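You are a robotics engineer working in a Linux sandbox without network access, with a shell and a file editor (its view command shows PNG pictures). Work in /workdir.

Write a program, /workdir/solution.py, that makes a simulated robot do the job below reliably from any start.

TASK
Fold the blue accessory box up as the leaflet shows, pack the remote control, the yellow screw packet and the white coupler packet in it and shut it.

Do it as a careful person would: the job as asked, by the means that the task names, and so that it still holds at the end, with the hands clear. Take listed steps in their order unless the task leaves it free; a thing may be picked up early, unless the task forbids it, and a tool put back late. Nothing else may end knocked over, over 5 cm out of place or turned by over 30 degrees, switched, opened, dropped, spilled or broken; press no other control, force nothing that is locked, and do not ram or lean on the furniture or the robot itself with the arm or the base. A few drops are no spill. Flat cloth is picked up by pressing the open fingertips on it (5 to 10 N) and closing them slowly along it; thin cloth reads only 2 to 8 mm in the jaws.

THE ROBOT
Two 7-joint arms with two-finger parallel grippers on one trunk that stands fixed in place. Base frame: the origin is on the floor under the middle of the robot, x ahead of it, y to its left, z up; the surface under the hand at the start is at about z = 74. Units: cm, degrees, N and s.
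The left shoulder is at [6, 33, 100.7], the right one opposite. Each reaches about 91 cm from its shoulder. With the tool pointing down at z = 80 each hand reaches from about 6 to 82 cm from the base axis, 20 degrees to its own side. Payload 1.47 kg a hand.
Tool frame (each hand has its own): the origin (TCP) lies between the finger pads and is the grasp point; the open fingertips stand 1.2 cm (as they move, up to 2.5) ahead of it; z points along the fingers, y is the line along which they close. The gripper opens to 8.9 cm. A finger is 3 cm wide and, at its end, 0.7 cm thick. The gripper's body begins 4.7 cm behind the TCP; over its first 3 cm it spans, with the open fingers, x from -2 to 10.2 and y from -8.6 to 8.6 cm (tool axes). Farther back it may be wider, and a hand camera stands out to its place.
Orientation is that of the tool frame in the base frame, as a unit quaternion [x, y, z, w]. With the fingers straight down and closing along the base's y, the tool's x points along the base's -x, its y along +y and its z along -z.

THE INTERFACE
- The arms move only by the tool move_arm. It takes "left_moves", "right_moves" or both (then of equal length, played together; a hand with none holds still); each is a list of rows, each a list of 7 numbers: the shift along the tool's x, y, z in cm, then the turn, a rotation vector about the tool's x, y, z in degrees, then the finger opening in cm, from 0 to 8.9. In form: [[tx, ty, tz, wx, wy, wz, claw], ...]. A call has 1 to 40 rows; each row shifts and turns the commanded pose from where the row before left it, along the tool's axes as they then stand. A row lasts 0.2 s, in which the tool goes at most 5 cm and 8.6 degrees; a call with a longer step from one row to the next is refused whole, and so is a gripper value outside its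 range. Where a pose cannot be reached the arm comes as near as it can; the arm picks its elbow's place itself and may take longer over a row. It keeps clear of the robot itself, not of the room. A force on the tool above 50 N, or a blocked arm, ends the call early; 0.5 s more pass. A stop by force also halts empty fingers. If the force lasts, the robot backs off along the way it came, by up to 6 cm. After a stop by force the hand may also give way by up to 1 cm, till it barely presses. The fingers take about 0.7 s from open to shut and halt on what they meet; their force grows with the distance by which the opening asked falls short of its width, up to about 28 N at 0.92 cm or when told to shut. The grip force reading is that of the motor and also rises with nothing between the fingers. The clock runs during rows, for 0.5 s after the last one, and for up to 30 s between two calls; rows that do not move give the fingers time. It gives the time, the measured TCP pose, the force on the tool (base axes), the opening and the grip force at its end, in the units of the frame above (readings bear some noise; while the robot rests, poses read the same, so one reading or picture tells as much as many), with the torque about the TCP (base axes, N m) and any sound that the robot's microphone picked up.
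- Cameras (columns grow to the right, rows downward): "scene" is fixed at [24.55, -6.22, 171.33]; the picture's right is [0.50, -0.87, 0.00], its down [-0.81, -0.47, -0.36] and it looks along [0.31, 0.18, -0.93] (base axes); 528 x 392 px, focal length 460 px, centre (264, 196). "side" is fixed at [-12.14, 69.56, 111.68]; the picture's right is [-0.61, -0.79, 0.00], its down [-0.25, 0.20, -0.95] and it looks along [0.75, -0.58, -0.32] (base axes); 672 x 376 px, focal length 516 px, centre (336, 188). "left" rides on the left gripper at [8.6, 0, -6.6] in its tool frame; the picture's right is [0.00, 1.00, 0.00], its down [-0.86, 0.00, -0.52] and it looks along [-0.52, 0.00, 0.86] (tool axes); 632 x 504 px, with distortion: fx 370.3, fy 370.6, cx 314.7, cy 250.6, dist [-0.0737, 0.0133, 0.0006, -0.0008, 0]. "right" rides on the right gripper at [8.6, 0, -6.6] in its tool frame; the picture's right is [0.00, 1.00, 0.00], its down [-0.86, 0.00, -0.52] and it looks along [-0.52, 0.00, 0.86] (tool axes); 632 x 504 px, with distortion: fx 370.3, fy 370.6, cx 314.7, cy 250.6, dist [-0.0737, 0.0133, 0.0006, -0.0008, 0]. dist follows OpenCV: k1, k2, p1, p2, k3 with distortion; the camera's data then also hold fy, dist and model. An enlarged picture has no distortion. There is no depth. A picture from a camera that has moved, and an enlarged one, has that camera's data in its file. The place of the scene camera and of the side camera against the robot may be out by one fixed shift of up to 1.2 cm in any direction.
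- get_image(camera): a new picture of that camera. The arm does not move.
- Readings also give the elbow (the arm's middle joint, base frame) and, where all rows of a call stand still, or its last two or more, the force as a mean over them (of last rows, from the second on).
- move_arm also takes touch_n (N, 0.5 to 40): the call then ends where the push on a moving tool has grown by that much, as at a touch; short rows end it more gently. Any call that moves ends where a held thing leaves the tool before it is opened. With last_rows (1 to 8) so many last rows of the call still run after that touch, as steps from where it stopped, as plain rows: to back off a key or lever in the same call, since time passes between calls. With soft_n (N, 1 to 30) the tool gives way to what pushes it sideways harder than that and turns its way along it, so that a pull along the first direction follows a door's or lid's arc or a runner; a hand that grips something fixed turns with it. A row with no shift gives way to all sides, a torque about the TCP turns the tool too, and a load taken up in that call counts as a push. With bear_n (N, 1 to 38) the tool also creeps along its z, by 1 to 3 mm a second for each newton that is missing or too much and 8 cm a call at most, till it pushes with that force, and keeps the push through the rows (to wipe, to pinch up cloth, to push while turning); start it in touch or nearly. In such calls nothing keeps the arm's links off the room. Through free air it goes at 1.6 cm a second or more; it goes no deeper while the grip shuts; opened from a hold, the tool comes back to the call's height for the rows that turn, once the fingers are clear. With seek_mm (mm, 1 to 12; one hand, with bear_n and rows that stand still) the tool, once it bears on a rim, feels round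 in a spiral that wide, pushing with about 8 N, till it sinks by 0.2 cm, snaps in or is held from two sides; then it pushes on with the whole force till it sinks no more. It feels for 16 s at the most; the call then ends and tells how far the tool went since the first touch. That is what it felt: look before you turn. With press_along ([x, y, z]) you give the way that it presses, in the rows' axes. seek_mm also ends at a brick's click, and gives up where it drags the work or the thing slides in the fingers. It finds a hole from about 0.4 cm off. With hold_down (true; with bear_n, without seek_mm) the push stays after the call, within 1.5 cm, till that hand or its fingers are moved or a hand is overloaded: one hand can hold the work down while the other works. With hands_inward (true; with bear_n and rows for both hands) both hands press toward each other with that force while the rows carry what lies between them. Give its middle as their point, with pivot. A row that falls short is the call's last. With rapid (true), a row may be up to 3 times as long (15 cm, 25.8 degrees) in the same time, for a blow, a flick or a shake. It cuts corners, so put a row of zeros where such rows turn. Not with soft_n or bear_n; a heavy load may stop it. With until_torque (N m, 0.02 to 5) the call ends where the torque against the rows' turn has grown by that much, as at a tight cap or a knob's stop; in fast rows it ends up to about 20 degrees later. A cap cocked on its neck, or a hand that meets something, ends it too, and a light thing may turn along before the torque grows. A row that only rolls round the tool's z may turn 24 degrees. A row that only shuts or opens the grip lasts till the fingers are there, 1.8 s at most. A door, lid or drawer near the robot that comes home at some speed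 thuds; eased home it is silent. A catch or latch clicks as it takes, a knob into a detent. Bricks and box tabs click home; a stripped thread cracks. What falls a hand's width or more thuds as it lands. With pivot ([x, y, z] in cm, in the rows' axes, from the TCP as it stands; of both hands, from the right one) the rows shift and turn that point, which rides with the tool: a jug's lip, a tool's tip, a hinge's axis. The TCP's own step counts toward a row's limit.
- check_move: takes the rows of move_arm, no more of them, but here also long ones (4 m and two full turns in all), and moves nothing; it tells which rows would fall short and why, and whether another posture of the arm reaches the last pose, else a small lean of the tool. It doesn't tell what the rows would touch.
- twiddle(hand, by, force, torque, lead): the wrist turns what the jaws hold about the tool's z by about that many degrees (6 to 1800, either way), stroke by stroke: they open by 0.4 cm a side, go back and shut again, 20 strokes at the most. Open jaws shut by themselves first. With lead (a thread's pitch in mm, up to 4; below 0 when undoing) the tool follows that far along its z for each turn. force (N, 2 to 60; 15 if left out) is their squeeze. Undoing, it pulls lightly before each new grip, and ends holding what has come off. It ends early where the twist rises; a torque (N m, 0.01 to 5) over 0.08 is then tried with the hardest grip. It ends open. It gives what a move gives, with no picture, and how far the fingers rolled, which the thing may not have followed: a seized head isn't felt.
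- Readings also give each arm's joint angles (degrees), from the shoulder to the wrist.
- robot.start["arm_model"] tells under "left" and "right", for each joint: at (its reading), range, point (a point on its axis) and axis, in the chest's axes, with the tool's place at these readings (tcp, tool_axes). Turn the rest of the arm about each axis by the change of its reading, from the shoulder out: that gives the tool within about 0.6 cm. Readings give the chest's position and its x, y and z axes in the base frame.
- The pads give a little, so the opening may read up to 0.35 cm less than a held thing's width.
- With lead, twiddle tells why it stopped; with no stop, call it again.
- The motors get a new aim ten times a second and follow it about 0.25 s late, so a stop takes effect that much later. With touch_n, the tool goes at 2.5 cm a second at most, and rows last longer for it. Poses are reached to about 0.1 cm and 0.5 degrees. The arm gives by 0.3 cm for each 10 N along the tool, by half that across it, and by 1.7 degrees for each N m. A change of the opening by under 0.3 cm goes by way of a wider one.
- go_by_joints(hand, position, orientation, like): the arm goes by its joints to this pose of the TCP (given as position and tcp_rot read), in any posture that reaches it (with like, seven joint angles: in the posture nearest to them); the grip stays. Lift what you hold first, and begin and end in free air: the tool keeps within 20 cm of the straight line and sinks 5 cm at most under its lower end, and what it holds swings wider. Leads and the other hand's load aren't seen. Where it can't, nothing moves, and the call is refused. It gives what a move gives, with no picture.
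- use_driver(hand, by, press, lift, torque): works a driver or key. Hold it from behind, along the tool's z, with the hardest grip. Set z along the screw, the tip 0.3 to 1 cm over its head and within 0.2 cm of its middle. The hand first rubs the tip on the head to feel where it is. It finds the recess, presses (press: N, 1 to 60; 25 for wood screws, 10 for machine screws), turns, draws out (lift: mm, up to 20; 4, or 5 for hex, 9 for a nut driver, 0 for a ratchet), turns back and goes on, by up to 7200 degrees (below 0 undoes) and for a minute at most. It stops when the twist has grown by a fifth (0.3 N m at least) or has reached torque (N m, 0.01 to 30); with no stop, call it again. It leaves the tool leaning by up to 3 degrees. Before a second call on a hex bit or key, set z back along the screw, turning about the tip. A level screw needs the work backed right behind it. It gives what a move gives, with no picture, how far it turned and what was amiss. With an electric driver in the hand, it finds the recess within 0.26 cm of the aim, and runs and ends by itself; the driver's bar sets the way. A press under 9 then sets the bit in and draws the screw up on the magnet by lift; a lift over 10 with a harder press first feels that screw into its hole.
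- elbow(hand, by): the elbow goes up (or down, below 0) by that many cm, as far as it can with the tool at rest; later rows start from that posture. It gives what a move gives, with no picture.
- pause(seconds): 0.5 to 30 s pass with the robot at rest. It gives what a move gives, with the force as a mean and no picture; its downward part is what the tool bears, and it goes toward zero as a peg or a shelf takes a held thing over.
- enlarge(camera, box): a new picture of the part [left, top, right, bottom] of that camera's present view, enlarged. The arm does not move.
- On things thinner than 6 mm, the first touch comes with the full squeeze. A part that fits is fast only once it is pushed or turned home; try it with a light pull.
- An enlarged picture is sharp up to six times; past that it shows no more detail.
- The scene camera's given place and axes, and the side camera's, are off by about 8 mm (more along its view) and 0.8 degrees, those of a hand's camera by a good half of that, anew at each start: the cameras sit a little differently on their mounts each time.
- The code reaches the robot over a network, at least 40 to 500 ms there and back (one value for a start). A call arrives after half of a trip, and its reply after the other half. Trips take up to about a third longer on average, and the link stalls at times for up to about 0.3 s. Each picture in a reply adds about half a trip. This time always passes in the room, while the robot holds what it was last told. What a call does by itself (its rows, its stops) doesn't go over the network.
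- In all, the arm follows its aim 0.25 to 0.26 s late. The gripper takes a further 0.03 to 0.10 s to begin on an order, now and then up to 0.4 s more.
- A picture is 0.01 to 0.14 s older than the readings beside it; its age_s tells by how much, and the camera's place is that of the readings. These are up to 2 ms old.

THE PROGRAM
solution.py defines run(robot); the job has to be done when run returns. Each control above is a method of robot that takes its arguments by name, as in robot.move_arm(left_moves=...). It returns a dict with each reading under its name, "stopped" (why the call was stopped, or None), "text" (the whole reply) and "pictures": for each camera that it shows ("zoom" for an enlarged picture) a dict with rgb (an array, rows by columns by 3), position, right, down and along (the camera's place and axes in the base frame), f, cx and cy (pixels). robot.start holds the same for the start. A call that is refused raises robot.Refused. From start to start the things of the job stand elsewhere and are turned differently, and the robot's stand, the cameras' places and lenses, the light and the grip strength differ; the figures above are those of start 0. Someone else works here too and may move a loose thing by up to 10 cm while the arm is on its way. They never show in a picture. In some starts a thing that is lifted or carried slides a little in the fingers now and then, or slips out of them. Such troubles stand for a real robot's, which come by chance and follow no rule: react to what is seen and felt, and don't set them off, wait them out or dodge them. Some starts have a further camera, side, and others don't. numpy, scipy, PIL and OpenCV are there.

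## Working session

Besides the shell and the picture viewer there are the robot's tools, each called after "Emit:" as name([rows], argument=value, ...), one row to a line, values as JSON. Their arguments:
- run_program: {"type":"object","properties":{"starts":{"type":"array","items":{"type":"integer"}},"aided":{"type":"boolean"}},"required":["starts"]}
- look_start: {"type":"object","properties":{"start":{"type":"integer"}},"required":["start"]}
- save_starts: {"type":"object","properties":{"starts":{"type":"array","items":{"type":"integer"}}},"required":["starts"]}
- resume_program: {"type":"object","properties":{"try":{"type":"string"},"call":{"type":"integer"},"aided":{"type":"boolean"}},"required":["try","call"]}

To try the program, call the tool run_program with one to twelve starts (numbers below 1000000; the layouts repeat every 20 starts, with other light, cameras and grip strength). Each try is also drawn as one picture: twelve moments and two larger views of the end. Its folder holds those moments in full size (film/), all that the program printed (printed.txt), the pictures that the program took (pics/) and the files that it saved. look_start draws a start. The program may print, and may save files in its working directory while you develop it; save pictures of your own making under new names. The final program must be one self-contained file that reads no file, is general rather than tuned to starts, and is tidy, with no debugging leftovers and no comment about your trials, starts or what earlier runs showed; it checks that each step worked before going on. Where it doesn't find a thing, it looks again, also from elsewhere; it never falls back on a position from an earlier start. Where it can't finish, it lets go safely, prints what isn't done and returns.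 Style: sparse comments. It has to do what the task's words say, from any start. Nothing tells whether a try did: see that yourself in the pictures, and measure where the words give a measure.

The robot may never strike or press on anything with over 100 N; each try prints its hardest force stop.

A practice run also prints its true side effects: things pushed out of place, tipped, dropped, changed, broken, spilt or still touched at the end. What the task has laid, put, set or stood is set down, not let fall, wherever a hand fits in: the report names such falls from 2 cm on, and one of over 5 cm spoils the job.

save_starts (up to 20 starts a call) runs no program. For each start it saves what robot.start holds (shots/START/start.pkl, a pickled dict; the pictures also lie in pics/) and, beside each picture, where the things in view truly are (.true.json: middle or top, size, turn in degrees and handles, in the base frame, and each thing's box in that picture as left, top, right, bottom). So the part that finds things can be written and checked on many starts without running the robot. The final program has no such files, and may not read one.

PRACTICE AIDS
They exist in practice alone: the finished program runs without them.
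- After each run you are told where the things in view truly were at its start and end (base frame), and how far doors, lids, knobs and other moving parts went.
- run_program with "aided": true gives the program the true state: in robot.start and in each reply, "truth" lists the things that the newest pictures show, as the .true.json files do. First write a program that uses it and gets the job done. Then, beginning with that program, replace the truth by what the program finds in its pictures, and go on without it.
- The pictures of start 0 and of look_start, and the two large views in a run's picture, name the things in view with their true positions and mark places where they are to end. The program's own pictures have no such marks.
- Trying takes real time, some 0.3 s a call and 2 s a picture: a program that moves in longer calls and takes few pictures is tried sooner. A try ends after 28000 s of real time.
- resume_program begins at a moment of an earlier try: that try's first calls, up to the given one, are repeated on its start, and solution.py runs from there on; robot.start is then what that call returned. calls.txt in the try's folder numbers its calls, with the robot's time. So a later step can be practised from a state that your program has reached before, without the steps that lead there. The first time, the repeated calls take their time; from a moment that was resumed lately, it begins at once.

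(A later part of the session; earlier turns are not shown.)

```bash
cd /workdir && cat p0.py p2.py
```

```text
import re
from contextlib import suppress

import cv2
import numpy as np
from scipy.ndimage import gaussian_filter
from scipy.spatial.transform import Rotation as Rot

X, Y, Z = np.eye(3)
HAND = {1: 'left', -1: 'right'}
TABLE = 74.0
CARD, HALF_U, HALF_V = 0.3, 6.15, 9.83
FRONT_H, BACK_H, LID = 7.25, 7.3, 11.95
FINGER, RIB, STIFF = 0.7, 1.4, 16
HOME = {1: [38, 46, 103], -1: [40, -30, 103]}
SHOULDER = np.array([6, -33])
LENS = np.array([8.6, 0, -6.6])
GOODS = {'yellow screw packet': (7.0, 4.6, 1.6), 'white coupler packet': (8.4, 4.2, 1.7), 'remote control': (11.0, 4.0, 1.6)}
RED_KEY = 4.1 - 1.1j


def sin(a): return np.sin(np.radians(a))
def cos(a): return np.cos(np.radians(a))
def unit(a): return np.asarray(a, float) / np.linalg.norm(a)
def rot(axis, deg): return Rot.from_rotvec(unit(axis) * deg, degrees=True).as_matrix()


def tip_reach(gap):
    a = np.linspace(0, 0.85, 50)
    gaps = 2 * (0.8997 + 3.5465 * np.cos(a) - 4.2039 * np.sin(a))
    return float(np.interp(-gap, -gaps, 1.2 + 3.5465 * np.sin(a) + 4.2039 * (np.cos(a) - 1)))


def tool_axes(az, lean):
    down = np.array([[cos(az), sin(az), 0], [sin(az), -cos(az), 0], [0, 0, -1]])
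    return Rot.from_rotvec([-lean[1], lean[0], 0], degrees=True).as_matrix() @ down


def tool_angles(R, mid):
    up = -R[:, 2]
    lean = up[:2] / max(np.hypot(*up[:2]), 1e-9) * np.degrees(np.arctan2(np.hypot(*up[:2]), up[2]))
    x = Rot.from_rotvec([lean[1], -lean[0], 0], degrees=True).apply(R[:, 0])
    return (np.degrees(np.arctan2(x[1], x[0])) - mid + 180) % 360 + mid - 180, lean


def pose(point, az, lean=(0, 0), gap=0.0, toward=None, by=0.0):
    """Fingertip centre, azimuth of the camera, lean and opening. With toward, the place of the
    fingertips that lies by that much along the closing line goes to the point."""
    p = np.array(point, float)
    if toward is not None:
        y = tool_axes(az, lean)[:, 1]
        p -= y * by * np.sign(y @ toward)
    return np.array([*p, az, *lean, gap], float)


def moved(q, du=0.0, dv=0.0, dz=0.0, z=None, gap=None):
    q = q + [du, dv, dz, 0, 0, 0, 0]
    q[2] = q[2] if z is None else z
    q[6] = q[6] if gap is None else gap
    return q


def drawn_back(q, by, gap=None):
    return moved(q, *(-by * tool_axes(q[3], q[4:6])[:, 2]), gap=gap)


def turned(q, point, axis, deg):
    R = rot(axis, deg)
    az, lean = tool_angles(R @ tool_axes(q[3], q[4:6]), q[3])
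    return pose(point + R @ (q[:3] - point), az, lean, q[6])


def mirror(az, side):
    return az if side > 0 else 360 - az


def peek(target, az, lean, distance, gap=8.9):
    """The hand's pose from which its camera sees the target, clear of the fingers."""
    return pose(target - tool_axes(az, lean) @ (LENS + distance * unit([-0.4, 0, 0.92]) - tip_reach(gap) * Z), az, lean, gap)


class GiveUp(Exception):
    pass


def in_rows(paths, step, turn):
    """Cuts the hands' paths into an equal number of short steps."""
    track = {s: [] for s in paths}
    for i in range(1, max(map(len, paths.values()))):
        legs = {s: (path[min(i - 1, len(path) - 1)], path[min(i, len(path) - 1)]) for s, path in paths.items()}
        n = 1
        for a, b in legs.values():
            way, angle = np.linalg.norm((b - a)[:3]), abs(b[3] - a[3]) + np.linalg.norm((b - a)[4:6])
            n = max(n, way / step, angle / turn, (way + abs(tip_reach(b[6]) - tip_reach(a[6]))) / 4.4)
        n = int(np.ceil(n - 1e-6))
        for s, (a, b) in legs.items():
            for k in range(1, n + 1):
                q = a + (b - a) * k / n
                # The gripper takes smaller changes by way of a wider opening.
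                if abs(b[6] - a[6]) < 0.31 * n:
                    q[6] = a[6] + np.clip(b[6] - a[6], -0.31 * k, 0.31 * k)
                track[s].append(q)
    return track


class Arms:
    """Moves the fingertips through poses given in the box's frame: u to the lid, v to the left, z up from the table."""

    def __init__(self, robot):
        self.robot, self.last, self.clicks = robot, robot.start, 0
        self.origin, self.axes = TABLE * Z, np.eye(3)
        self.p, self.R, self.gap, self.adrift = {}, {}, {}, {}
        for s in HAND:
            self.sync(s)
            gap = self.opening(s)
            self.gap[s] = min(gap, 8.9) if gap > 0.1 else 0.0

    def local(self, point):
        return self.axes.T @ (point - self.origin)

    def sync(self, s):
        self.p[s] = np.array(self.last[HAND[s] + '_position'], float)
        self.R[s] = Rot.from_quat(self.last[HAND[s] + '_tcp_rot']).as_matrix()
        self.adrift[s] = False

    def opening(self, s):
        return self.last[HAND[s] + '_finger_gap']

    def force(self, s):
        return self.axes.T @ self.last.get(HAND[s] + '_mean force', self.last[HAND[s] + '_ft_force'])

    def at(self, s, measured=False):
        p, R, gap = self.p[s], self.R[s], self.gap[s]
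        if measured:
            p, gap = self.last[HAND[s] + '_position'], self.opening(s)
            R = Rot.from_quat(self.last[HAND[s] + '_tcp_rot']).as_matrix()
        az, lean = tool_angles(self.axes.T @ R, 180 + 140 * s)
        return pose(self.local(p + R[:, 2] * tip_reach(gap)), az, lean, gap)

    def row(self, s, q):
        R = self.axes @ tool_axes(q[3], q[4:6])
        p = self.origin + self.axes @ q[:3] - R[:, 2] * tip_reach(q[6])
        row = [*(self.R[s].T @ (p - self.p[s])), *Rot.from_matrix(self.R[s].T @ R).as_rotvec(degrees=True), np.clip(q[6], 0, 8.9)]
        self.p[s], self.R[s], self.gap[s] = p, R, row[6]
        return [round(float(x), 5) for x in row]

    def go(self, paths, step=3.5, turn=8.0, rest=0, holding=False, **options):
        track = in_rows({s: np.vstack([self.at(s), *np.atleast_2d(path)]) for s, path in paths.items()}, step, turn)
        track = {s: rows + rows[-1:] * rest for s, rows in track.items()}
        for first in range(0, max(map(len, track.values())), 40):
            moves = {HAND[s] + '_moves': [self.row(s, q) for q in rows[first:first + 40]] for s, rows in track.items()}
            self.last = self.robot.move_arm(**moves, **options)
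            self.clicks += str(self.last.get('heard')).count('click')
            stop = self.last['stopped'] or ''
            failed = stop or 'out of reach' in self.last['text']
            if failed or 'bear_n' in options:
                for s in track:
                    self.sync(s)
                    self.adrift[s] = True
            # Card that springs off a finger counts as a lost thing, too.
            if 'left the tool' in stop and not holding:
                first += int((re.findall(r'row (\d+)', stop) or [40])[0])
                return self.go({s: rows[first:] or rows[-1:] for s, rows in track.items()}, step, turn, **options)
            if failed:
                return False
        return True

    def free(self, paths, **options):
        """A move that ends in free air, where the commanded pose can be read off again."""
        done = self.go(paths, rest=1, **options)
        for s in paths:
            if self.adrift[s]:
                self.sync(s)
        return done

    def bear(self, s, force, along, path=None, rows=6, **options):
        along = self.R[s].T @ self.axes @ unit(along)
        return self.go({s: self.at(s) if path is None else path}, rest=rows, bear_n=force,
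                       press_along=[float(x) for x in along], **options)

    def reach_height(self, s, z, limit=40):
        """Brings a loaded hand, which gives under its load, to a measured height."""
        for _ in range(5):
            short, force = z - self.at(s, True)[2], self.force(s)[2]
            if abs(short) < 0.06 or (short < 0 and force > limit):
                break
            self.go({s: moved(self.at(s), dz=np.clip(short, -0.3, 0.4) + (short > 0) * max(0, force - 10) / 45)}, step=0.25, rest=2)
        self.sync(s)

    def home(self, s):
        self.last = self.robot.go_by_joints(
            hand=HAND[s], position=HOME[s], like=[0, -27, 0, 132, 0, 75, 0],
            orientation=[float(x) for x in Rot.from_matrix(tool_axes(0, (0, 0))).as_quat()])
        self.sync(s)

    def park(self, s):
        q = self.at(s)
        q = moved(q, z=max(q[2], 13))
        aside = moved(q, dv=s * max(0, 24 - s * q[1]))
        self.free({s: [q, aside, pose(self.local(HOME[s] - 1.5 * Z), mirror(360, s), gap=q[6])]}, step=4.5)
        self.home(s)

    def lift_off(self, s, z=12):
        goal = moved(self.at(s), z=z)
        self.free({s: goal}) or self.free({s: goal})

    def let_go(self, s, gap=5):
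        q = moved(self.at(s), gap=gap)
        self.free({s: [q, moved(q, z=10)]}, step=1.2)

    def hold_down(self, s, u, v, az, gap, lean=(0, 0), force=26, brace=(0, 0)):
        q = pose([u, v, 0.8 + 1.3 * sin(np.hypot(*lean))], az, lean, gap)
        if not self.free({s: [moved(q, z=max(10, self.at(s)[2])), moved(q, z=3.5), q]}):
            return False
        self.bear(s, force, -Z, rows=7, hold_down=True)
        slack = np.clip((self.force(s)[:2] + brace) / STIFF, -1.2, 1.2)
        self.bear(s, force, -Z, moved(self.at(s), *slack), rows=2, step=0.25, hold_down=True)
        return self.force(s)[2] > force / 2
```

```bash
cd /workdir && cat p1.py
```

```text
def blank():
    """Each panel's parent and outline; the outline's closing edge is the crease to the parent."""
    def across(*half):
        return [*half, *[(u, -v) for u, v in half[::-1]]]

    def along(s, *half):
        return [*[(u, s * v) for u, v in half], *[(-u, s * v) for u, v in half[::-1]]]

    ear = [(6.52, 9.5), (6.58, 15.13), (11.65, 15.13), (13, 12.7), (13.24, 9.5)]
    wing = [(13.7, 8.7), (13.8, 9.3), (14.35, 10.97), (15.6, 12.6), (17.1, 13.9), (18.85, 15.03), (22.48, 15.03), (24.75, 8.7)]
    panels = {'floor': (None, across((-6.15, 9.83), (6.15, 9.83))),
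              'front': ('floor', across((-6.15, 9.5), (-13.4, 9.5))),
              'back': ('floor', across((6.15, 9.5), (13.45, 9.5))),
              'lid': ('back', across((13.45, 8.7), (25.4, 8.7))),
              'flap': ('lid', across((25.4, 8.27), (30, 8.22), (31.4, 7.65), (32.03, 6.4)))}
    for s, side in HAND.items():
        panels[side + ' front ear'] = 'front', [(-u, s * v) for u, v in ear]
        panels[side + ' back ear'] = 'back', [(u, s * v) for u, v in ear]
        panels[side + ' wing'] = 'lid', [(u, s * v) for u, v in wing]
        panels[side + ' outer'] = 'floor', along(s, (6.25, 9.83), (6.25, 17.14))
        panels[side + ' rim'] = side + ' outer', along(s, (5.85, 17.14), (5.85, 17.8))
        panels[side + ' inner'] = side + ' rim', along(s, (5.85, 17.8), (5.57, 24.81))
    return panels


class Card:
    """The blank as a tree of convex slabs. Its state is x, y, yaw and a fold angle for each panel."""

    def __init__(self):
        panels = blank()
        self.names = list(panels)
        self.parents = [self.names.index(parent or 'floor') for parent, _ in panels.values()]
        self.outlines = [np.pad(outline, ((0, 0), (0, 1))) for _, outline in panels.values()]
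        self.planes, self.painted = np.zeros((len(panels), 10, 4)), np.ones((len(panels), 10), bool)
        self.planes[:] = 0, 0, 1, CARD / 2
        self.planes[:, 9, 2] = -1
        self.hinges, marks = [], []
        for i, outline in enumerate(self.outlines):
            for k, (a, b) in enumerate(zip(outline, np.roll(outline, -1, 0))):
                out = unit(np.cross(b - a, Z))
                out *= np.sign(out @ (a - outline.mean(0)))
                self.planes[i, k] = *out, out @ a
                beyond = ((a + b) / 2 + 0.05 * out)[:2]
                self.painted[i, k] = any(cv2.pointPolygonTest(np.float32(o[:, :2]), beyond, False) > 0 for o in self.outlines)
                n = max(1, round(np.linalg.norm(b - a) / 0.8))
                marks += [[i, *(a + (b - a) * (j + 0.5) / n + face * Z), *unit(b - a)] for j in range(n) for face in (CARD / 2, -CARD / 2)]
            self.hinges.append(np.cross(Z, out))
        marks = np.array(marks)
        self.owner, self.marks, self.tangents = marks[:, 0].astype(int), marks[:, 1:4], marks[:, 4:]

    def frames(self, state):
        R, t = [rot(Z, state[2])], [np.array([*state[:2], TABLE + CARD / 2])]
        folds = Rot.from_rotvec(self.hinges * state[3:, None], degrees=True).as_matrix()
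        for parent, outline, fold in list(zip(self.parents, self.outlines, folds))[1:]:
            R.append(R[parent] @ fold)
            t.append(t[parent] + (R[parent] - R[-1]) @ outline[0])
        return np.array(R), np.array(t)

    def points(self, state, which=slice(None)):
        R, t = self.frames(state)
        return np.einsum('nij,nj->ni', R[self.owner[which]], self.marks[which]) + t[self.owner[which]]

    def cast(self, R, t, eye, rays):
        """The depth at which each ray first meets the card, and whether the card is blue there."""
        normals = np.einsum('pij,pkj->pki', R, self.planes[..., :3])
        room = self.planes[..., 3] + np.einsum('pki,pi->pk', normals, t - eye)
        slope = (np.float32(rays) @ np.float32(normals.reshape(-1, 3).T)).reshape(len(rays), *room.shape) + np.float32(1e-9)
        depth = np.float32(room) / slope
        enter, leave = np.where(slope < 0, depth, 0), np.where(slope > 0, depth, np.inf).min(2)
        hits = np.where(enter.max(2) < leave, enter.max(2), np.inf)
        n, panel = np.arange(len(rays)), hits.argmin(1)
        return hits[n, panel], self.painted[panel, enter[n, panel].argmax(1)] & np.isfinite(hits[n, panel])

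    def match(self, state, view, offset, reach, which=None):
        """Pairs the marks that should lie on a border of the blue with the nearest such border in the picture."""
        R, t = self.frames(state)
        eye, axes = view.frame(offset)
        points = self.points(state)
        px, depth = view.project(points, offset)
        wanted = (depth > 5) & (px > 3).all(1) & (px < view.size - 4).all(1)
        i = np.flatnonzero(wanted if which is None else wanted & which)
        step = view.project(points[i] + 0.1 * np.einsum('nij,nj->ni', R[self.owner[i]], self.tangents[i]), offset)[0] - px[i]
        normal = step[:, ::-1] * [1, -1] / (np.linalg.norm(step, axis=1, keepdims=True) + 1e-9)
        (d0, blue0), (d1, blue1) = [self.cast(R, t, eye, view.rays(px[i] + k * normal, axes)) for k in (-0.3, 0.3)]
        keep = (blue0 != blue1) & (np.minimum(d0, d1) > depth[i] - 0.5)
        i, normal = i[keep], (normal * np.where(blue0, 1, -1)[:, None])[keep]
        scale = depth[i] / view.f
        offsets = np.maximum(reach / scale, 2)[:, None] * np.linspace(-1, 1, 41)
        blue = view.sample(view.blue, px[i, None] + offsets[..., None] * normal[:, None])
        a, b = blue[:, :-1], blue[:, 1:]
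        with np.errstate(all='ignore'):
            crossing = np.where((a > 0) & (b <= 0), offsets[:, :-1] + np.diff(offsets) * a / (a - b), np.inf)
        shift = crossing[np.arange(len(i)), np.abs(crossing).argmin(1)]
        found = np.isfinite(shift)
        i, normal, scale, shift = i[found], normal[found], scale[found], shift[found]
        tint = view.sample(view.tint, px[i, None] + (shift[:, None] + np.arange(-3, 4))[..., None] * normal[:, None])
        fall = np.nan_to_num(np.diff(tint)).clip(None, -1e-3) ** 2
        shift += fall @ np.arange(-2.5, 3) / fall.sum(1)
        return i, normal * scale[:, None], px[i] + shift[:, None] * normal, np.r_[shift * scale, np.full((~found).sum(), np.inf)]


class View:
    def __init__(self, camera, picture):
        self.camera, self.f, self.centre = camera, picture['f'], np.array([picture['cx'], picture['cy']]) - 0.5
        self.position = np.array(picture['position'], float)
        self.axes = np.column_stack([picture['right'], picture['down'], picture['along']])
        rgb = np.float32(picture['rgb'])
        if 'dist' in picture:
            K = [np.array([[self.f, 0, self.centre[0]], [0, fy, self.centre[1]], [0, 0, 1]]) for fy in (picture['fy'], self.f)]
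            rgb = cv2.undistort(rgb, K[0], np.array(picture['dist'], float), None, K[1])
        self.rgb, self.size = cv2.GaussianBlur(rgb, (0, 0), 0.6), np.array(rgb.shape[1::-1])
        r, g, b = np.moveaxis(self.rgb, 2, 0)
        self.blue = np.minimum(b - r, 2.5 * (b - g)) / (r + g + b + 40) - 0.08
        self.tint = b - r

    def frame(self, offset):
        return self.position + self.axes @ offset[:3], self.axes @ Rot.from_rotvec(offset[3:], degrees=True).as_matrix()

    def project(self, points, offset):
        eye, axes = self.frame(offset)
        p = (points - eye) @ axes
        return self.centre + self.f * p[..., :2] / np.maximum(p[..., 2:], 1e-3), p[..., 2]

    def rays(self, px, axes):
        return np.pad((px - self.centre) / self.f, ((0, 0), (0, 1)), constant_values=1) @ axes.T

    def sample(self, image, px):
        if not px.size:
            return np.zeros(px.shape[:2] + image.shape[2:])
        return cv2.remap(image, np.float32(px), None, cv2.INTER_LINEAR, borderValue=(np.nan,) * 3)


CAMERAS = ['scene', 'left', 'right']
MOUNT_SPREAD = [[1, 1, 1.5, 0.8, 0.8, 0.8]] + 2 * [[0.4, 0.4, 0.4, 0.45, 0.45, 0.45]]


class Tracker:
    """Keeps the card's state and the cameras' mounting errors, fitted to pictures."""

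    def __init__(self):
        self.card = Card()
        self.state, self.offsets = np.zeros(3 + len(self.card.names)), np.zeros((3, 6))

    def index(self, panel):
        return 3 + self.card.names.index(panel)

    def __getitem__(self, panel):
        return self.state[self.index(panel)]

    def __setitem__(self, panel, angle):
        self.state[self.index(panel)] = angle

    def set(self, angles):
        for panel, angle in angles.items():
            self[panel] = angle

    def offset(self, view):
        return self.offsets[CAMERAS.index(view.camera)]

    def share(self, views, state):
        """The part of the expected borders that the pictures show."""
        misses = np.concatenate([self.card.match(state, v, self.offset(v), 0.3)[3] for v in views])
        return np.mean(np.abs(np.r_[misses, 1]) < 0.2)

    def search(self, view):
        """Slides and turns the card's silhouette over a plan view of the blue."""
        grid = np.stack([*np.meshgrid(np.arange(0, 110, 0.5), np.arange(-50, 70, 0.5)), np.full((240, 220), TABLE)], -1)
        blue = np.float32(view.sample(view.blue, view.project(grid, self.offset(view))[0]) > 0)
        eye, best = view.frame(self.offset(view))[0], (-np.inf,)
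        for yaw in range(-60, 61, 3):
            shape = np.zeros((141, 141), np.float32)
            for outline, R, t in zip(self.card.outlines, *self.card.frames(np.r_[self.state[:2], yaw, self.state[3:]])):
                p = outline @ R.T + t - eye
                p = (eye + p * (TABLE - eye[2]) / p[:, 2:])[:, :2] - self.state[:2]
                cv2.fillPoly(shape, [np.int32(np.round(2 * p + 70))], 1)
            score = cv2.filter2D(blue, -1, 2 * shape - cv2.dilate(shape, np.ones((7, 7))), borderType=cv2.BORDER_CONSTANT) / shape.sum()
            best = max(best, (score.max(), *grid.reshape(-1, 3)[score.argmax(), :2], yaw))
        if best[0] > 0.3:
            self.state[:3] = best[1:]
        return best[0] > 0.3

    def sweep(self, views, panel):
        """Takes the angle of a panel that the pictures support best."""
        riders = [self.card.names.index(panel)]
        for i, parent in enumerate(self.card.parents):
            riders += [i] * (parent in riders)

        expected = self[panel]

        def support(angle):
            self[panel] = angle
            misses = [self.card.match(self.state, v, self.offset(v), 0.4, np.isin(self.card.owner, riders))[3] for v in views]
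            return (np.clip(1 - (np.concatenate(misses) / 0.3) ** 2, 0, 1) - 0.3).sum() - 0.1 * min(abs(angle - expected), 30)
        self[panel] = max([expected, *range(-24 * ('wing' in panel), 125, 1 if panel == 'back' else 3)], key=support)

    def fit(self, views, spread, reach=1.0, calibrate=False):
        """Robust Gauss-Newton fit; spread tells how far each part of the state may be off."""
        n = len(self.state)
        spread = np.r_[spread, np.ravel(MOUNT_SPREAD) * calibrate]
        prior = np.r_[self.state, np.zeros(self.offsets.size)]
        free = np.flatnonzero(spread)
        for reach in np.r_[np.geomspace(reach, 0.25, 6), 0.25]:
            pairs = [(v, *self.card.match(self.state, v, self.offset(v), reach)[:3]) for v in views]

            def misses(x):
                points, offsets = self.card.points(x[:n]), x[n:].reshape(3, 6)
                return np.concatenate([((v.project(points[i], offsets[CAMERAS.index(v.camera)])[0] - px) * normal).sum(1)
                                       for v, i, normal, px in pairs])
            x = np.r_[self.state, self.offsets.ravel()]
            r = misses(x)
            J = np.column_stack([(misses(x + 1e-3 * np.eye(len(x))[k]) - r) / 1e-3 for k in free])
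            change = np.zeros(len(free))
            for k in (1, 0.5, 0.3):
                w = 1 / ((r + J @ change) ** 2 + (k * reach) ** 2) / 4
                H = J.T @ (J * w[:, None]) + np.diag(spread[free] ** -2.0)
                change = np.linalg.solve(H, (prior - x)[free] / spread[free] ** 2 - J.T @ (w * r))
            x[free] += change
            self.state, self.offsets = x[:n], x[n:].reshape(3, 6)
        self.shares = [self.share([v], self.state) for v in views]
        return min(self.shares) if calibrate else max(self.shares)

    def candidates(self, view, name, near, radius, z):
        """Places and directions where a plan view roughly looks like one of the goods."""
        length, width, height = GOODS[name]
        steps = np.arange(-radius - 7, radius + 7, 1 / 3)
        plan = steps + 1j * steps[:, None]
        grid = np.stack([plan.real + near[0], plan.imag + near[1], np.full(plan.shape, z + height)], -1)
        rgb = np.log(np.nan_to_num(view.sample(view.rgb, view.project(grid, self.offset(view))[0]), nan=100) + 10)
        grey, red = detail(rgb[..., 1], 0.6, 4.5), detail(rgb[..., 0] - rgb[..., 1], 0.6, 3).clip(0, 0.3)
        patch, scores = (np.arange(-21, 22) + 1j * np.arange(-21, 22)[:, None]) / 3, []
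        for az in range(0, 360, 8):
            p = patch * np.exp(-1j * np.radians(az))
            out = np.maximum(abs(p.real) - length / 2, abs(p.imag) - width / 2)
            weight = out < (-0.3 if 'remote' in name else 0.7)
            weight, key = weight / weight.sum(), abs(p - RED_KEY) < 0.4
            pattern = detail(np.where(out < 0, print_of(name, p), -0.8 * ('packet' in name)), 0.6, 4.5)
            spread = (cv2.filter2D(grey ** 2, -1, weight) + 3e-4) * (pattern ** 2 * weight).sum()
            scores.append(cv2.filter2D(grey, -1, pattern * weight) / np.sqrt(spread))
            if 'remote' in name:
                scores[-1] += cv2.filter2D(red, -1, key / key.sum())
        score = (np.max(scores, 0) - cv2.blur(off_colour(name, rgb), (7, 7)) / 2) * (abs(plan) < radius)
        for _ in range(6):
            best = np.unravel_index(score.argmax(), score.shape)
            if score[best] > 0.3:
                yield *grid[best][:2], z, 8 * np.argmax(scores, 0)[best]
            score[abs(plan - plan[best]) < 1] = 0

    def settle(self, view, name, x, y, z, az, floors, shift, turn):
        """Moves the print and outline of one of the goods to where they match best."""
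        length, width, height = GOODS[name]
        k = np.linspace(-1, 1, 7)
        tries = np.stack(np.meshgrid(x + shift * k, y + shift * k, floors, az + turn * k[::2]), -1).reshape(-1, 4)

        def sampled(p):
            p = p * np.exp(1j * np.radians(tries[:, 3:]))
            p = np.stack([p.real + tries[:, :1], p.imag + tries[:, 1:2], 0 * p.real + tries[:, 2:3] + height], -1)
            return np.log(view.sample(view.rgb, view.project(p, self.offset(view))[0]) + 10)

        border = np.array([[[t * length + 0.5j * s * width, 1j * s], [0.5 * s * length + 1j * t * width, s]]
                           for t in np.linspace(-0.42, 0.42, 10) for s in (1, -1)]).reshape(-1, 2)
        blur = max(0.1, shift / 5)
        score = np.nan_to_num(np.linalg.norm(sampled(border @ [1, blur]) - sampled(border @ [1, -blur]), axis=2)).clip(0, 0.5).mean(1)
        face = length * np.linspace(-0.48, 0.48, 42) + 1j * width * np.linspace(-0.48, 0.48, 21)[:, None]
        rgb = sampled(face.ravel()).reshape(-1, *face.shape, 3)
        shown = np.isfinite(rgb[..., 1])
        rgb[~shown] = np.nanmean(np.r_[rgb.ravel(), 4])
        score -= off_colour(name, np.median(rgb, (1, 2)))
        cells = np.array([0, 21 / width, 42 / length])
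        for size in (0.1, 0.2):
            a, b = [detail(c, size * cells, 5 * size * cells) * shown for c in (rgb[..., 1], print_of(name, face)[None])]
            score += (a * b).sum((1, 2)) / np.sqrt((a ** 2 + 3e-4).sum((1, 2)) * (b ** 2 + 3e-4).sum((1, 2)) / shown.mean((1, 2)).clip(0.1))
        return score.max(), *tries[score.argmax()]

    def find(self, view, name, near, radius, floors):
        """Middle of the underside and direction of one of the goods, lying level on one of the floors."""
        fits = [self.settle(view, name, *place, floors, 0.6, 6) for place in self.candidates(view, name, near, radius, floors[0])]
        if fits:
            score, *place = self.settle(view, name, *max(fits)[1:], floors, 0.2, 1.5)
            self.quality = score
            if score > 1.6:
                return np.array(place)
        return None


def detail(image, fine, coarse):
    return gaussian_filter(image, fine) - gaussian_filter(image, coarse)


def off_colour(name, log_rgb):
    yellow = np.clip((log_rgb[..., 1] - log_rgb[..., 2] - 0.3) / 0.4, 0, 1)
    return abs(yellow - ('yellow' in name))


def print_of(name, p):
    """The brightness of the top of one of the goods at places given as complex numbers."""
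    length, width, _ = GOODS[name]
    a, b = abs(p.real), p.imag
    if 'remote' in name:
        keys = (np.hypot((p.real + 0.25) % 1.1 - 0.55, (b + 0.55) % 1.1 - 0.55) < 0.28) & (abs(p.real + 2.45) < 2.2) & (abs(b) < 1.6)
        return (keys | (abs(abs(p - 1.5) - 0.85) < 0.35)) + 0.5 * ((abs(p.real - 4.1) < 0.25) & (abs(b - 0.6) < 0.9)) - 0.35 * ((a > 5.15) | (abs(b) > 1.7))
    band = abs(b - width / 2 + 0.78)
    words = (a < 1.7) & (abs(b + 0.88) < 0.27) | (a < 1.25) & (abs(b + 0.03) < 0.27)
    return 0.8 * ((a < 1.4) & (band < 0.3)) - ((a < length / 2 - 0.2) & (band < 0.6)) - 0.4 * words
```

Emit:
run_program(starts=[3,19,17,24,26,27,32,25,38,29,34,22], aided=true)

```text
start 3: the program ran to its end; ended at 897 s after 365 calls; force stops 0; side effects: none; picture: runs/051_start3/film.png
truly, at the start (base frame, cm): blue accessory box middle [34.6, 18.3, 74.1], turned -74.0 degrees; remote control middle [68.5, -3.4, 75.8], turned 178.0 degrees; blue accessory box inside top [35.0, 18.4, 74.3], turned -74.0 degrees; yellow screw packet middle [61.1, -3.2, 75.8], turned 178.0 degrees; white coupler packet middle [53.6, -3.0, 75.8], turned 178.0 degrees; blue accessory box left back ear middle [40.7, 32.7, 74.1], turned to 0.0 degrees (shut 90.0, open 0.0); blue accessory box left outer wall middle [31.0, 31.3, 74.1], turned to 0.0 degrees (shut 90.0, open 0.0); blue accessory box back wall middle [44.1, 20.9, 74.1], turned to -0.0 degrees (shut 90.0, open 0.0); blue accessory box left wall top middle [30.0, 35.1, 74.1], turned to 0.0 degrees (shut 90.0, open 0.0); blue accessory box left inner wall middle [28.9, 38.9, 74.1], turned to 0.0 degrees (shut 90.0, open 0.0); red t-shirt middle [37.0, -32.0, 77.3]; blue accessory box left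 front ear middle [22.1, 27.5, 74.1], turned to -0.0 degrees (shut 90.0, open 0.0); blue accessory box left lid wing middle [50.3, 34.5, 74.1], turned to 0.0 degrees (shut 90.0, open 0.0); blue accessory box front wall middle [25.2, 15.7, 74.1], turned to 0.0 degrees (shut 90.0, open 0.0); blue accessory box lid middle [53.4, 23.5, 74.1], turned to -0.0 degrees (shut 90.0, open 0.0); grey washing basket middle [38.0, -32.6, 76.0], turned -90.0 degrees
truly, at the end (base frame, cm): blue accessory box middle [42.3, 14.8, 74.1], turned -91.0 degrees; remote control middle [42.6, 15.3, 75.1], turned 89.0 degrees; blue accessory box inside top [42.7, 14.8, 74.3], turned -91.0 degrees; yellow screw packet middle [42.4, 20.4, 75.1], turned 89.0 degrees; white coupler packet middle [42.7, 9.7, 75.1], turned 91.0 degrees; red t-shirt middle [37.0, -32.0, 77.3]; grey washing basket middle [38.0, -32.6, 76.0], turned -90.0 degrees; blue accessory box left wall top middle [42.5, 24.3, 81.5], turned to 88.4 degrees (shut 90.0, open 0.0); blue accessory box left front ear middle [39.0, 24.4, 77.7], turned to 89.5 degrees (shut 90.0, open 0.0); blue accessory box left outer wall middle [42.5, 24.7, 77.8], turned to 89.6 degrees (shut 90.0, open 0.0); blue accessory box left lid wing middle [42.6, 23.6, 78.6], turned to 89.2 degrees (shut 90.0, open 0.0); blue accessory box left inner wall middle [42.5, 24.0, 77.9], turned to 91.0 degrees (shut 90.0, open 0.0); blue accessory box left back ear middle [45.8, 24.3, 77.6], turned to 89.6 degrees (shut 90.0, open 0.0); blue accessory box lid middle [42.3, 14.8, 81.3], turned to 90.3 degrees (shut 90.0, open 0.0); blue accessory box tuck flap middle [36.4, 14.9, 77.8], turned to 89.3 degrees (shut 90.0, open 0.0); folded teal t-shirt middle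 [70.5, -32.4, 76.9], turned -89.0 degrees
truly, parts that move: blue accessory box left back ear turns from 90 (shut) to 0 (open) degrees: 0 at the start, -0.1 to 153.7 on the way, 89.6 at the end; blue accessory box left outer wall turns from 90 (shut) to 0 (open) degrees: 0 at the start, -1.1 to 90.3 on the way, 89.6 at the end; blue accessory box back wall turns from 90 (shut) to 0 (open) degrees: -0 at the start, -0.1 to 136.3 on the way, 91 at the end; blue accessory box left wall top turns from 90 (shut) to 0 (open) degrees: 0 at the start, 0 to 98.3 on the way, 88.4 at the end; blue accessory box left inner wall turns from 90 (shut) to 0 (open) degrees: 0 at the start, 0 to 109.9 on the way, 91 at the end; blue accessory box left front ear turns from 90 (shut) to 0 (open) degrees: -0 at the start, -1.2 to 160.8 on the way, 89.5 at the end; blue accessory box left lid wing turns from 90 (shut) to 0 (open) degrees: 0 at the start, 0 to 165.4 on the way, 89.2 at the end; blue accessory box front wall turns from 90 (shut) to 0 (open) degrees: 0 at the start, -24.6 to 135.2 on the way, 88.3 at the end
[365] look: [42.5 15.  -0.7] sh[0.9] e[0.17 0.23 0.33] llw=89.0/89 lwt=83.0/88 liw=97.0/91 rlw=89.0/nan
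t 896.9 real 1579

start 19: the program ran to its end; ended at 786 s after 337 calls; force stops 0; side effects: none; picture: runs/051_start19/film.png
truly, at the start (base frame, cm): blue accessory box middle [44.0, 15.1, 74.1], turned -77.0 degrees; remote control middle [69.3, -9.9, 75.8], turned -95.0 degrees; blue accessory box inside top [44.3, 15.2, 74.3], turned -77.0 degrees; yellow screw packet middle [68.6, -17.2, 75.8], turned -95.0 degrees; white coupler packet middle [67.9, -24.7, 75.8], turned -95.0 degrees; blue accessory box back wall middle [53.5, 17.4, 74.1], turned to -0.0 degrees (shut 90.0, open 0.0); blue accessory box lid middle [62.9, 19.6, 74.1], turned to 0.0 degrees (shut 90.0, open 0.0); blue accessory box left back ear middle [50.5, 29.3, 74.1], turned to 0.0 degrees (shut 90.0, open 0.0); blue accessory box left lid wing middle [60.2, 30.8, 74.1], turned to 0.0 degrees (shut 90.0, open 0.0); blue accessory box right lid wing middle [65.5, 8.5, 74.1], turned to 0.0 degrees (shut 90.0, open 0.0); blue accessory box right back ear middle [56.2, 5.4, 74.1], turned to 0.0 degrees (shut 90.0, open 0.0); blue accessory box tuck flap middle [71.9, 21.8, 74.1], turned to -0.0 degrees (shut 90.0, open 0.0); blue accessory box left outer wall middle [40.8, 28.3, 74.1], turned to 0.0 degrees (shut 90.0, open 0.0); blue accessory box left wall top middle [39.9, 32.1, 74.1], turned to 0.0 degrees (shut 90.0, open 0.0); blue accessory box right outer wall middle [47.1, 2.0, 74.1], turned to 0.0 degrees (shut 90.0, open 0.0); blue accessory box front wall middle [34.4, 12.9, 74.1], turned to 0.0 degrees (shut 90.0, open 0.0)
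truly, at the end (base frame, cm): blue accessory box middle [42.3, 15.0, 74.1], turned -92.0 degrees; remote control middle [42.7, 14.9, 75.1], turned -91.0 degrees; blue accessory box inside top [42.7, 15.0, 74.3], turned -92.0 degrees; yellow screw packet middle [42.7, 20.8, 75.1], turned -92.0 degrees; white coupler packet middle [42.7, 9.1, 75.1], turned -91.0 degrees; blue accessory box left wall top middle [42.6, 24.6, 81.5], turned to 81.8 degrees (shut 90.0, open 0.0); red t-shirt middle [47.0, -47.0, 77.3]; blue accessory box left front ear middle [39.2, 24.6, 77.7], turned to 89.6 degrees (shut 90.0, open 0.0); blue accessory box left outer wall middle [42.6, 24.9, 77.8], turned to 89.7 degrees (shut 90.0, open 0.0); blue accessory box left lid wing middle [42.7, 23.6, 78.5], turned to 92.2 degrees (shut 90.0, open 0.0); blue accessory box left inner wall middle [42.6, 24.2, 77.9], turned to 97.5 degrees (shut 90.0, open 0.0); blue accessory box left back ear middle [45.9, 24.5, 77.6], turned to 89.6 degrees (shut 90.0, open 0.0); grey washing basket middle [48.0, -47.6, 76.0], turned -90.0 degrees; blue accessory box lid middle [42.4, 15.0, 81.3], turned to 90.8 degrees (shut 90.0, open 0.0); blue accessory box front wall middle [36.1, 15.2, 77.8], turned to 89.3 degrees (shut 90.0, open 0.0); blue accessory box tuck flap middle [36.4, 15.2, 77.8], turned to 88.9 degrees (shut 90.0, open 0.0)
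truly, parts that move: blue accessory box back wall turns from 90 (shut) to 0 (open) degrees: -0 at the start, -0.1 to 136.8 on the way, 91 at the end; blue accessory box lid turns from 90 (shut) to 0 (open) degrees: 0 at the start, -4.4 to 90.8 on the way, 90.8 at the end; blue accessory box left back ear turns from 90 (shut) to 0 (open) degrees: 0 at the start, -0.2 to 156.5 on the way, 89.6 at the end; blue accessory box left lid wing turns from 90 (shut) to 0 (open) degrees: 0 at the start, 0 to 165.2 on the way, 92.2 at the end; blue accessory box right lid wing turns from 90 (shut) to 0 (open) degrees: 0 at the start, -1.8 to 164.5 on the way, 89.2 at the end; blue accessory box right back ear turns from 90 (shut) to 0 (open) degrees: 0 at the start, 0 to 152.8 on the way, 89.6 at the end; blue accessory box tuck flap turns from 90 (shut) to 0 (open) degrees: -0 at the start, -0 to 126.7 on the way, 88.9 at the end; blue accessory box left outer wall turns from 90 (shut) to 0 (open) degrees: 0 at the start, -1.6 to 90.3 on the way, 89.7 at the end
[337] look: [42.4 15.  -1.2] sh[0.6] e[0.11 0.05 0.79] l=82.4/91 llw=71.3/92! rlw=78.0/nan
t 785.3 real 1379

start 17: the program ran to its end; ended at 835 s after 335 calls; force stops 0; side effects: none; picture: runs/051_start17/film.png
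truly, at the start (base frame, cm): blue accessory box middle [40.3, 14.9, 74.1], turned -84.0 degrees; remote control middle [56.3, -10.8, 75.8], turned 13.0 degrees; blue accessory box inside top [40.7, 15.0, 74.3], turned -84.0 degrees; yellow screw packet middle [63.5, -9.2, 75.8], turned 13.0 degrees; white coupler packet middle [70.8, -7.5, 75.8], turned 13.0 degrees; blue accessory box left back ear middle [48.7, 28.1, 74.1], turned to 0.0 degrees (shut 90.0, open 0.0); blue accessory box back wall middle [50.1, 15.9, 74.1], turned to -0.0 degrees (shut 90.0, open 0.0); blue accessory box left outer wall middle [38.9, 28.3, 74.1], turned to 0.0 degrees (shut 90.0, open 0.0); blue accessory box left wall top middle [38.5, 32.3, 74.1], turned to 0.0 degrees (shut 90.0, open 0.0); blue accessory box left lid wing middle [58.5, 28.3, 74.1], turned to 0.0 degrees (shut 90.0, open 0.0); blue accessory box lid middle [59.6, 16.9, 74.1], turned to -0.0 degrees (shut 90.0, open 0.0); blue accessory box left inner wall middle [38.1, 36.2, 74.1], turned to 0.0 degrees (shut 90.0, open 0.0); blue accessory box left front ear middle [29.4, 26.1, 74.1], turned to -0.0 degrees (shut 90.0, open 0.0); blue accessory box front wall middle [30.6, 13.9, 74.1], turned to 0.0 degrees (shut 90.0, open 0.0); blue accessory box right back ear middle [51.1, 3.7, 74.1], turned to 0.0 degrees (shut 90.0, open 0.0); blue accessory box right inner wall middle [42.5, -6.4, 74.1], turned to 0.0 degrees (shut 90.0, open 0.0)
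truly, at the end (base frame, cm): blue accessory box middle [41.3, 14.6, 74.1], turned -94.0 degrees; remote control middle [41.6, 14.4, 75.1], turned -94.0 degrees; blue accessory box inside top [41.7, 14.6, 74.3], turned -94.0 degrees; yellow screw packet middle [42.1, 20.1, 75.1], turned -96.0 degrees; white coupler packet middle [41.2, 9.0, 75.1], turned -93.0 degrees; red t-shirt middle [42.0, -37.0, 77.3]; grey washing basket middle [43.0, -37.6, 76.0], turned -90.0 degrees; blue accessory box left wall top middle [41.9, 24.1, 81.5], turned to 90.0 degrees (shut 90.0, open 0.0); blue accessory box left front ear middle [38.5, 24.3, 77.7], turned to 89.5 degrees (shut 90.0, open 0.0); blue accessory box left lid wing middle [41.8, 23.3, 78.8], turned to 89.1 degrees (shut 90.0, open 0.0); blue accessory box left outer wall middle [41.9, 24.4, 77.8], turned to 89.6 degrees (shut 90.0, open 0.0); blue accessory box left inner wall middle [41.9, 23.7, 77.9], turned to 89.5 degrees (shut 90.0, open 0.0); blue accessory box left back ear middle [45.2, 23.9, 77.6], turned to 89.6 degrees (shut 90.0, open 0.0); blue accessory box lid middle [41.3, 14.6, 81.6], turned to 87.9 degrees (shut 90.0, open 0.0); blue accessory box tuck flap middle [35.4, 15.0, 78.4], turned to 91.8 degrees (shut 90.0, open 0.0); blue accessory box front wall middle [35.1, 15.0, 77.8], turned to 89.3 degrees (shut 90.0, open 0.0)
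truly, parts that move: blue accessory box left back ear turns from 90 (shut) to 0 (open) degrees: 0 at the start, -0.3 to 150.8 on the way, 89.6 at the end; blue accessory box back wall turns from 90 (shut) to 0 (open) degrees: -0 at the start, -0.1 to 136.2 on the way, 91 at the end; blue accessory box left outer wall turns from 90 (shut) to 0 (open) degrees: 0 at the start, -0.9 to 90.3 on the way, 89.6 at the end; blue accessory box left wall top turns from 90 (shut) to 0 (open) degrees: 0 at the start, 0 to 99.2 on the way, 90 at the end; blue accessory box left lid wing turns from 90 (shut) to 0 (open) degrees: 0 at the start, 0 to 162.4 on the way, 89.1 at the end; blue accessory box lid turns from 90 (shut) to 0 (open) degrees: -0 at the start, -3.8 to 87.9 on the way, 87.9 at the end; blue accessory box left inner wall turns from 90 (shut) to 0 (open) degrees: 0 at the start, 0 to 109.4 on the way, 89.5 at the end; blue accessory box left front ear turns from 90 (shut) to 0 (open) degrees: -0 at the start, -1.3 to 166.6 on the way, 89.5 at the end
[335] look: [41.1 14.7 -4.3] sh[1.] e[-0.15  0.09 -0.33] llw=89.0/89 lwt=83.0/90 liw=97.0/90 rlw=79.2/nan
t 834.7 real 1480

start 24: the program ran to its end; ended at 808 s after 359 calls; force stops 0; side effects: none; picture: runs/051_start24/film.png
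truly, at the start (base frame, cm): blue accessory box middle [35.6, 15.0, 74.1], turned -90.0 degrees; remote control middle [56.0, -8.4, 75.8], turned -90.0 degrees; blue accessory box inside top [36.0, 15.0, 74.3], turned -90.0 degrees; yellow screw packet middle [56.0, -15.8, 75.8], turned -90.0 degrees; white coupler packet middle [56.0, -23.3, 75.8], turned -90.0 degrees; blue accessory box left lid wing middle [55.1, 26.4, 74.1], turned to 0.0 degrees (shut 90.0, open 0.0); goods board middle [55.0, -15.8, 74.5], turned -90.0 degrees; blue accessory box tuck flap middle [64.3, 14.9, 74.1], turned to -0.0 degrees (shut 90.0, open 0.0); blue accessory box lid middle [55.1, 14.9, 74.1], turned to -0.0 degrees (shut 90.0, open 0.0); blue accessory box left back ear middle [45.4, 27.2, 74.1], turned to 0.0 degrees (shut 90.0, open 0.0); blue accessory box back wall middle [45.4, 15.0, 74.1], turned to -0.0 degrees (shut 90.0, open 0.0); blue accessory box right inner wall middle [35.5, -6.4, 74.1], turned to 0.0 degrees (shut 90.0, open 0.0); box leaflet middle [82.3, 10.3, 87.3], turned -90.0 degrees; blue accessory box right wall top middle [35.5, -2.5, 74.1], turned to 0.0 degrees (shut 90.0, open 0.0); red t-shirt middle [37.0, -42.0, 77.3]; blue accessory box left outer wall middle [35.7, 28.5, 74.1], turned to 0.0 degrees (shut 90.0, open 0.0)
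truly, at the end (base frame, cm): blue accessory box middle [40.4, 19.1, 74.1], turned -90.0 degrees; remote control middle [37.8, -4.4, 74.8], turned -93.0 degrees; blue accessory box inside top [40.8, 19.1, 74.3], turned -90.0 degrees; yellow screw packet middle [40.4, 24.1, 75.1], turned -91.0 degrees; white coupler packet middle [40.7, 17.1, 75.1], turned -90.0 degrees; blue accessory box left lid wing middle [47.4, 30.6, 87.4], turned to 1.1 degrees (shut 90.0, open 0.0); blue accessory box left wall top middle [40.3, 28.6, 81.4], turned to 90.9 degrees (shut 90.0, open 0.0); red t-shirt middle [37.0, -42.0, 77.3]; blue accessory box tuck flap middle [48.3, 19.1, 96.7], turned to -0.0 degrees (shut 90.0, open 0.0); blue accessory box left outer wall middle [40.3, 29.0, 77.8], turned to 89.6 degrees (shut 90.0, open 0.0); blue accessory box left front ear middle [37.0, 28.6, 77.7], turned to 89.6 degrees (shut 90.0, open 0.0); blue accessory box left inner wall middle [40.3, 28.3, 77.8], turned to 88.6 degrees (shut 90.0, open 0.0); grey washing basket middle [38.0, -42.6, 76.0], turned -90.0 degrees; blue accessory box left back ear middle [44.0, 28.6, 77.9], turned to 89.5 degrees (shut 90.0, open 0.0); blue accessory box lid middle [47.5, 19.1, 87.4], turned to -0.4 degrees (shut 90.0, open 0.0); goods board middle [55.0, -15.8, 74.5], turned -90.0 degrees
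truly, parts that move: blue accessory box left lid wing turns from 90 (shut) to 0 (open) degrees: 0 at the start, 0 to 2.7 on the way, 1.1 at the end; blue accessory box tuck flap turns from 90 (shut) to 0 (open) degrees: -0 at the start, -0 to -0 on the way, -0 at the end; blue accessory box lid turns from 90 (shut) to 0 (open) degrees: -0 at the start, -0.8 to 1.5 on the way, -0.4 at the end; blue accessory box left back ear turns from 90 (shut) to 0 (open) degrees: 0 at the start, -0.3 to 152.9 on the way, 89.5 at the end; blue accessory box back wall turns from 90 (shut) to 0 (open) degrees: -0 at the start, -0.1 to 136.3 on the way, 85.8 at the end; blue accessory box right inner wall turns from 90 (shut) to 0 (open) degrees: 0 at the start, 0 to 109.6 on the way, 98.4 at the end; blue accessory box right wall top turns from 90 (shut) to 0 (open) degrees: 0 at the start, 0 to 99 on the way, 81 at the end; blue accessory box left outer wall turns from 90 (shut) to 0 (open) degrees: 0 at the start, -0.9 to 90.3 on the way, 89.6 at the end
GIVEUP the remote control did not get into the box
t 808.4 real 1404

start 26: the program ran to its end; ended at 115 s after 51 calls; force stops 0; side effects: none; picture: runs/051_start26/film.png
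truly, at the start (base frame, cm): blue accessory box middle [47.3, 22.8, 74.1], turned -74.0 degrees; remote control middle [73.4, 7.6, 75.8], turned -85.0 degrees; blue accessory box inside top [47.7, 22.9, 74.3], turned -74.0 degrees; yellow screw packet middle [74.0, 0.3, 75.8], turned -85.0 degrees; white coupler packet middle [74.6, -7.2, 75.8], turned -85.0 degrees; blue accessory box front wall middle [37.9, 20.0, 74.1], turned to 0.0 degrees (shut 90.0, open 0.0); blue accessory box right inner wall middle [53.3, 2.2, 74.1], turned to 0.0 degrees (shut 90.0, open 0.0); red t-shirt middle [52.0, -27.0, 77.3]; blue accessory box left front ear middle [34.5, 31.8, 74.1], turned to -0.0 degrees (shut 90.0, open 0.0); blue accessory box right wall top middle [52.2, 6.0, 74.1], turned to 0.0 degrees (shut 90.0, open 0.0); blue accessory box left outer wall middle [43.5, 35.7, 74.1], turned to 0.0 degrees (shut 90.0, open 0.0); blue accessory box right front ear middle [41.4, 8.3, 74.1], turned to -0.0 degrees (shut 90.0, open 0.0); grey washing basket middle [53.0, -27.6, 76.0], turned -90.0 degrees; blue accessory box right outer wall middle [51.1, 9.8, 74.1], turned to 0.0 degrees (shut 90.0, open 0.0); blue accessory box left wall top middle [42.4, 39.5, 74.1], turned to 0.0 degrees (shut 90.0, open 0.0); blue accessory box back wall middle [56.7, 25.5, 74.1], turned to -0.0 degrees (shut 90.0, open 0.0)
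truly, at the end (base frame, cm): blue accessory box middle [47.3, 22.8, 74.1], turned -74.0 degrees; remote control middle [73.4, 7.6, 75.8], turned -85.0 degrees; blue accessory box inside top [47.7, 22.9, 74.3], turned -74.0 degrees; yellow screw packet middle [74.0, 0.3, 75.8], turned -85.0 degrees; white coupler packet middle [74.6, -7.2, 75.8], turned -85.0 degrees; red t-shirt middle [52.0, -27.0, 77.3]; blue accessory box left inner wall middle [41.3, 43.3, 74.1], turned to 0.0 degrees (shut 90.0, open 0.0); blue accessory box left wall top middle [42.4, 39.5, 74.1], turned to 0.0 degrees (shut 90.0, open 0.0); blue accessory box left outer wall middle [43.5, 35.7, 74.1], turned to 0.0 degrees (shut 90.0, open 0.0); grey washing basket middle [53.0, -27.6, 76.0], turned -90.0 degrees; blue accessory box left front ear middle [34.5, 31.8, 74.1], turned to -0.0 degrees (shut 90.0, open 0.0); blue accessory box left back ear middle [53.1, 37.2, 74.1], turned to 0.0 degrees (shut 90.0, open 0.0); blue accessory box left lid wing middle [62.7, 39.2, 74.1], turned to 0.0 degrees (shut 90.0, open 0.0); blue accessory box front wall middle [37.9, 20.0, 74.1], turned to 0.0 degrees (shut 90.0, open 0.0); blue accessory box back wall middle [56.7, 25.5, 74.1], turned to -0.0 degrees (shut 90.0, open 0.0); blue accessory box lid middle [65.9, 28.2, 74.1], turned to -0.0 degrees (shut 90.0, open 0.0)
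truly, parts that move: blue accessory box front wall turns from 90 (shut) to 0 (open) degrees: 0 at the start, 0 to 0 on the way, 0 at the end; blue accessory box right inner wall turns from 90 (shut) to 0 (open) degrees: 0 at the start, 0 to 0 on the way, 0 at the end; blue accessory box left front ear turns from 90 (shut) to 0 (open) degrees: -0 at the start, -0 to -0 on the way, -0 at the end; blue accessory box right wall top turns from 90 (shut) to 0 (open) degrees: 0 at the start, 0 to 0 on the way, 0 at the end; blue accessory box left outer wall turns from 90 (shut) to 0 (open) degrees: 0 at the start, 0 to 0 on the way, 0 at the end; blue accessory box right front ear turns from 90 (shut) to 0 (open) degrees: -0 at the start, -0 to -0 on the way, -0 at the end; blue accessory box right outer wall turns from 90 (shut) to 0 (open) degrees: 0 at the start, 0 to 0 on the way, 0 at the end; blue accessory box left wall top turns from 90 (shut) to 0 (open) degrees: 0 at the start, 0 to 0 on the way, 0 at the end
GIVEUP the flat box was not found
t 115.2 real 157

start 27: the program ran to its end; ended at 784 s after 340 calls; force stops 0; side effects: none; picture: runs/051_start27/film.png
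truly, at the start (base frame, cm): blue accessory box middle [42.0, 26.8, 74.1], turned -87.0 degrees; remote control middle [61.0, 1.6, 75.8], turned -90.0 degrees; blue accessory box inside top [42.4, 26.8, 74.3], turned -87.0 degrees; yellow screw packet middle [61.0, -5.8, 75.8], turned -90.0 degrees; white coupler packet middle [61.0, -13.3, 75.8], turned -90.0 degrees; goods board middle [60.0, -5.8, 74.5], turned -90.0 degrees; blue accessory box right inner wall middle [43.2, 5.4, 74.1], turned to 0.0 degrees (shut 90.0, open 0.0); blue accessory box right wall top middle [43.0, 9.3, 74.1], turned to 0.0 degrees (shut 90.0, open 0.0); red t-shirt middle [42.0, -32.0, 77.3]; blue accessory box front wall middle [32.2, 26.2, 74.1], turned to 0.0 degrees (shut 90.0, open 0.0); grey washing basket middle [43.0, -32.6, 76.0], turned -90.0 degrees; blue accessory box right outer wall middle [42.8, 13.3, 74.1], turned to 0.0 degrees (shut 90.0, open 0.0); blue accessory box right front ear middle [33.0, 13.9, 74.1], turned to -0.0 degrees (shut 90.0, open 0.0); blue accessory box back wall middle [51.8, 27.4, 74.1], turned to -0.0 degrees (shut 90.0, open 0.0); blue accessory box left front ear middle [31.6, 38.4, 74.1], turned to -0.0 degrees (shut 90.0, open 0.0); blue accessory box left outer wall middle [41.1, 40.2, 74.1], turned to 0.0 degrees (shut 90.0, open 0.0)
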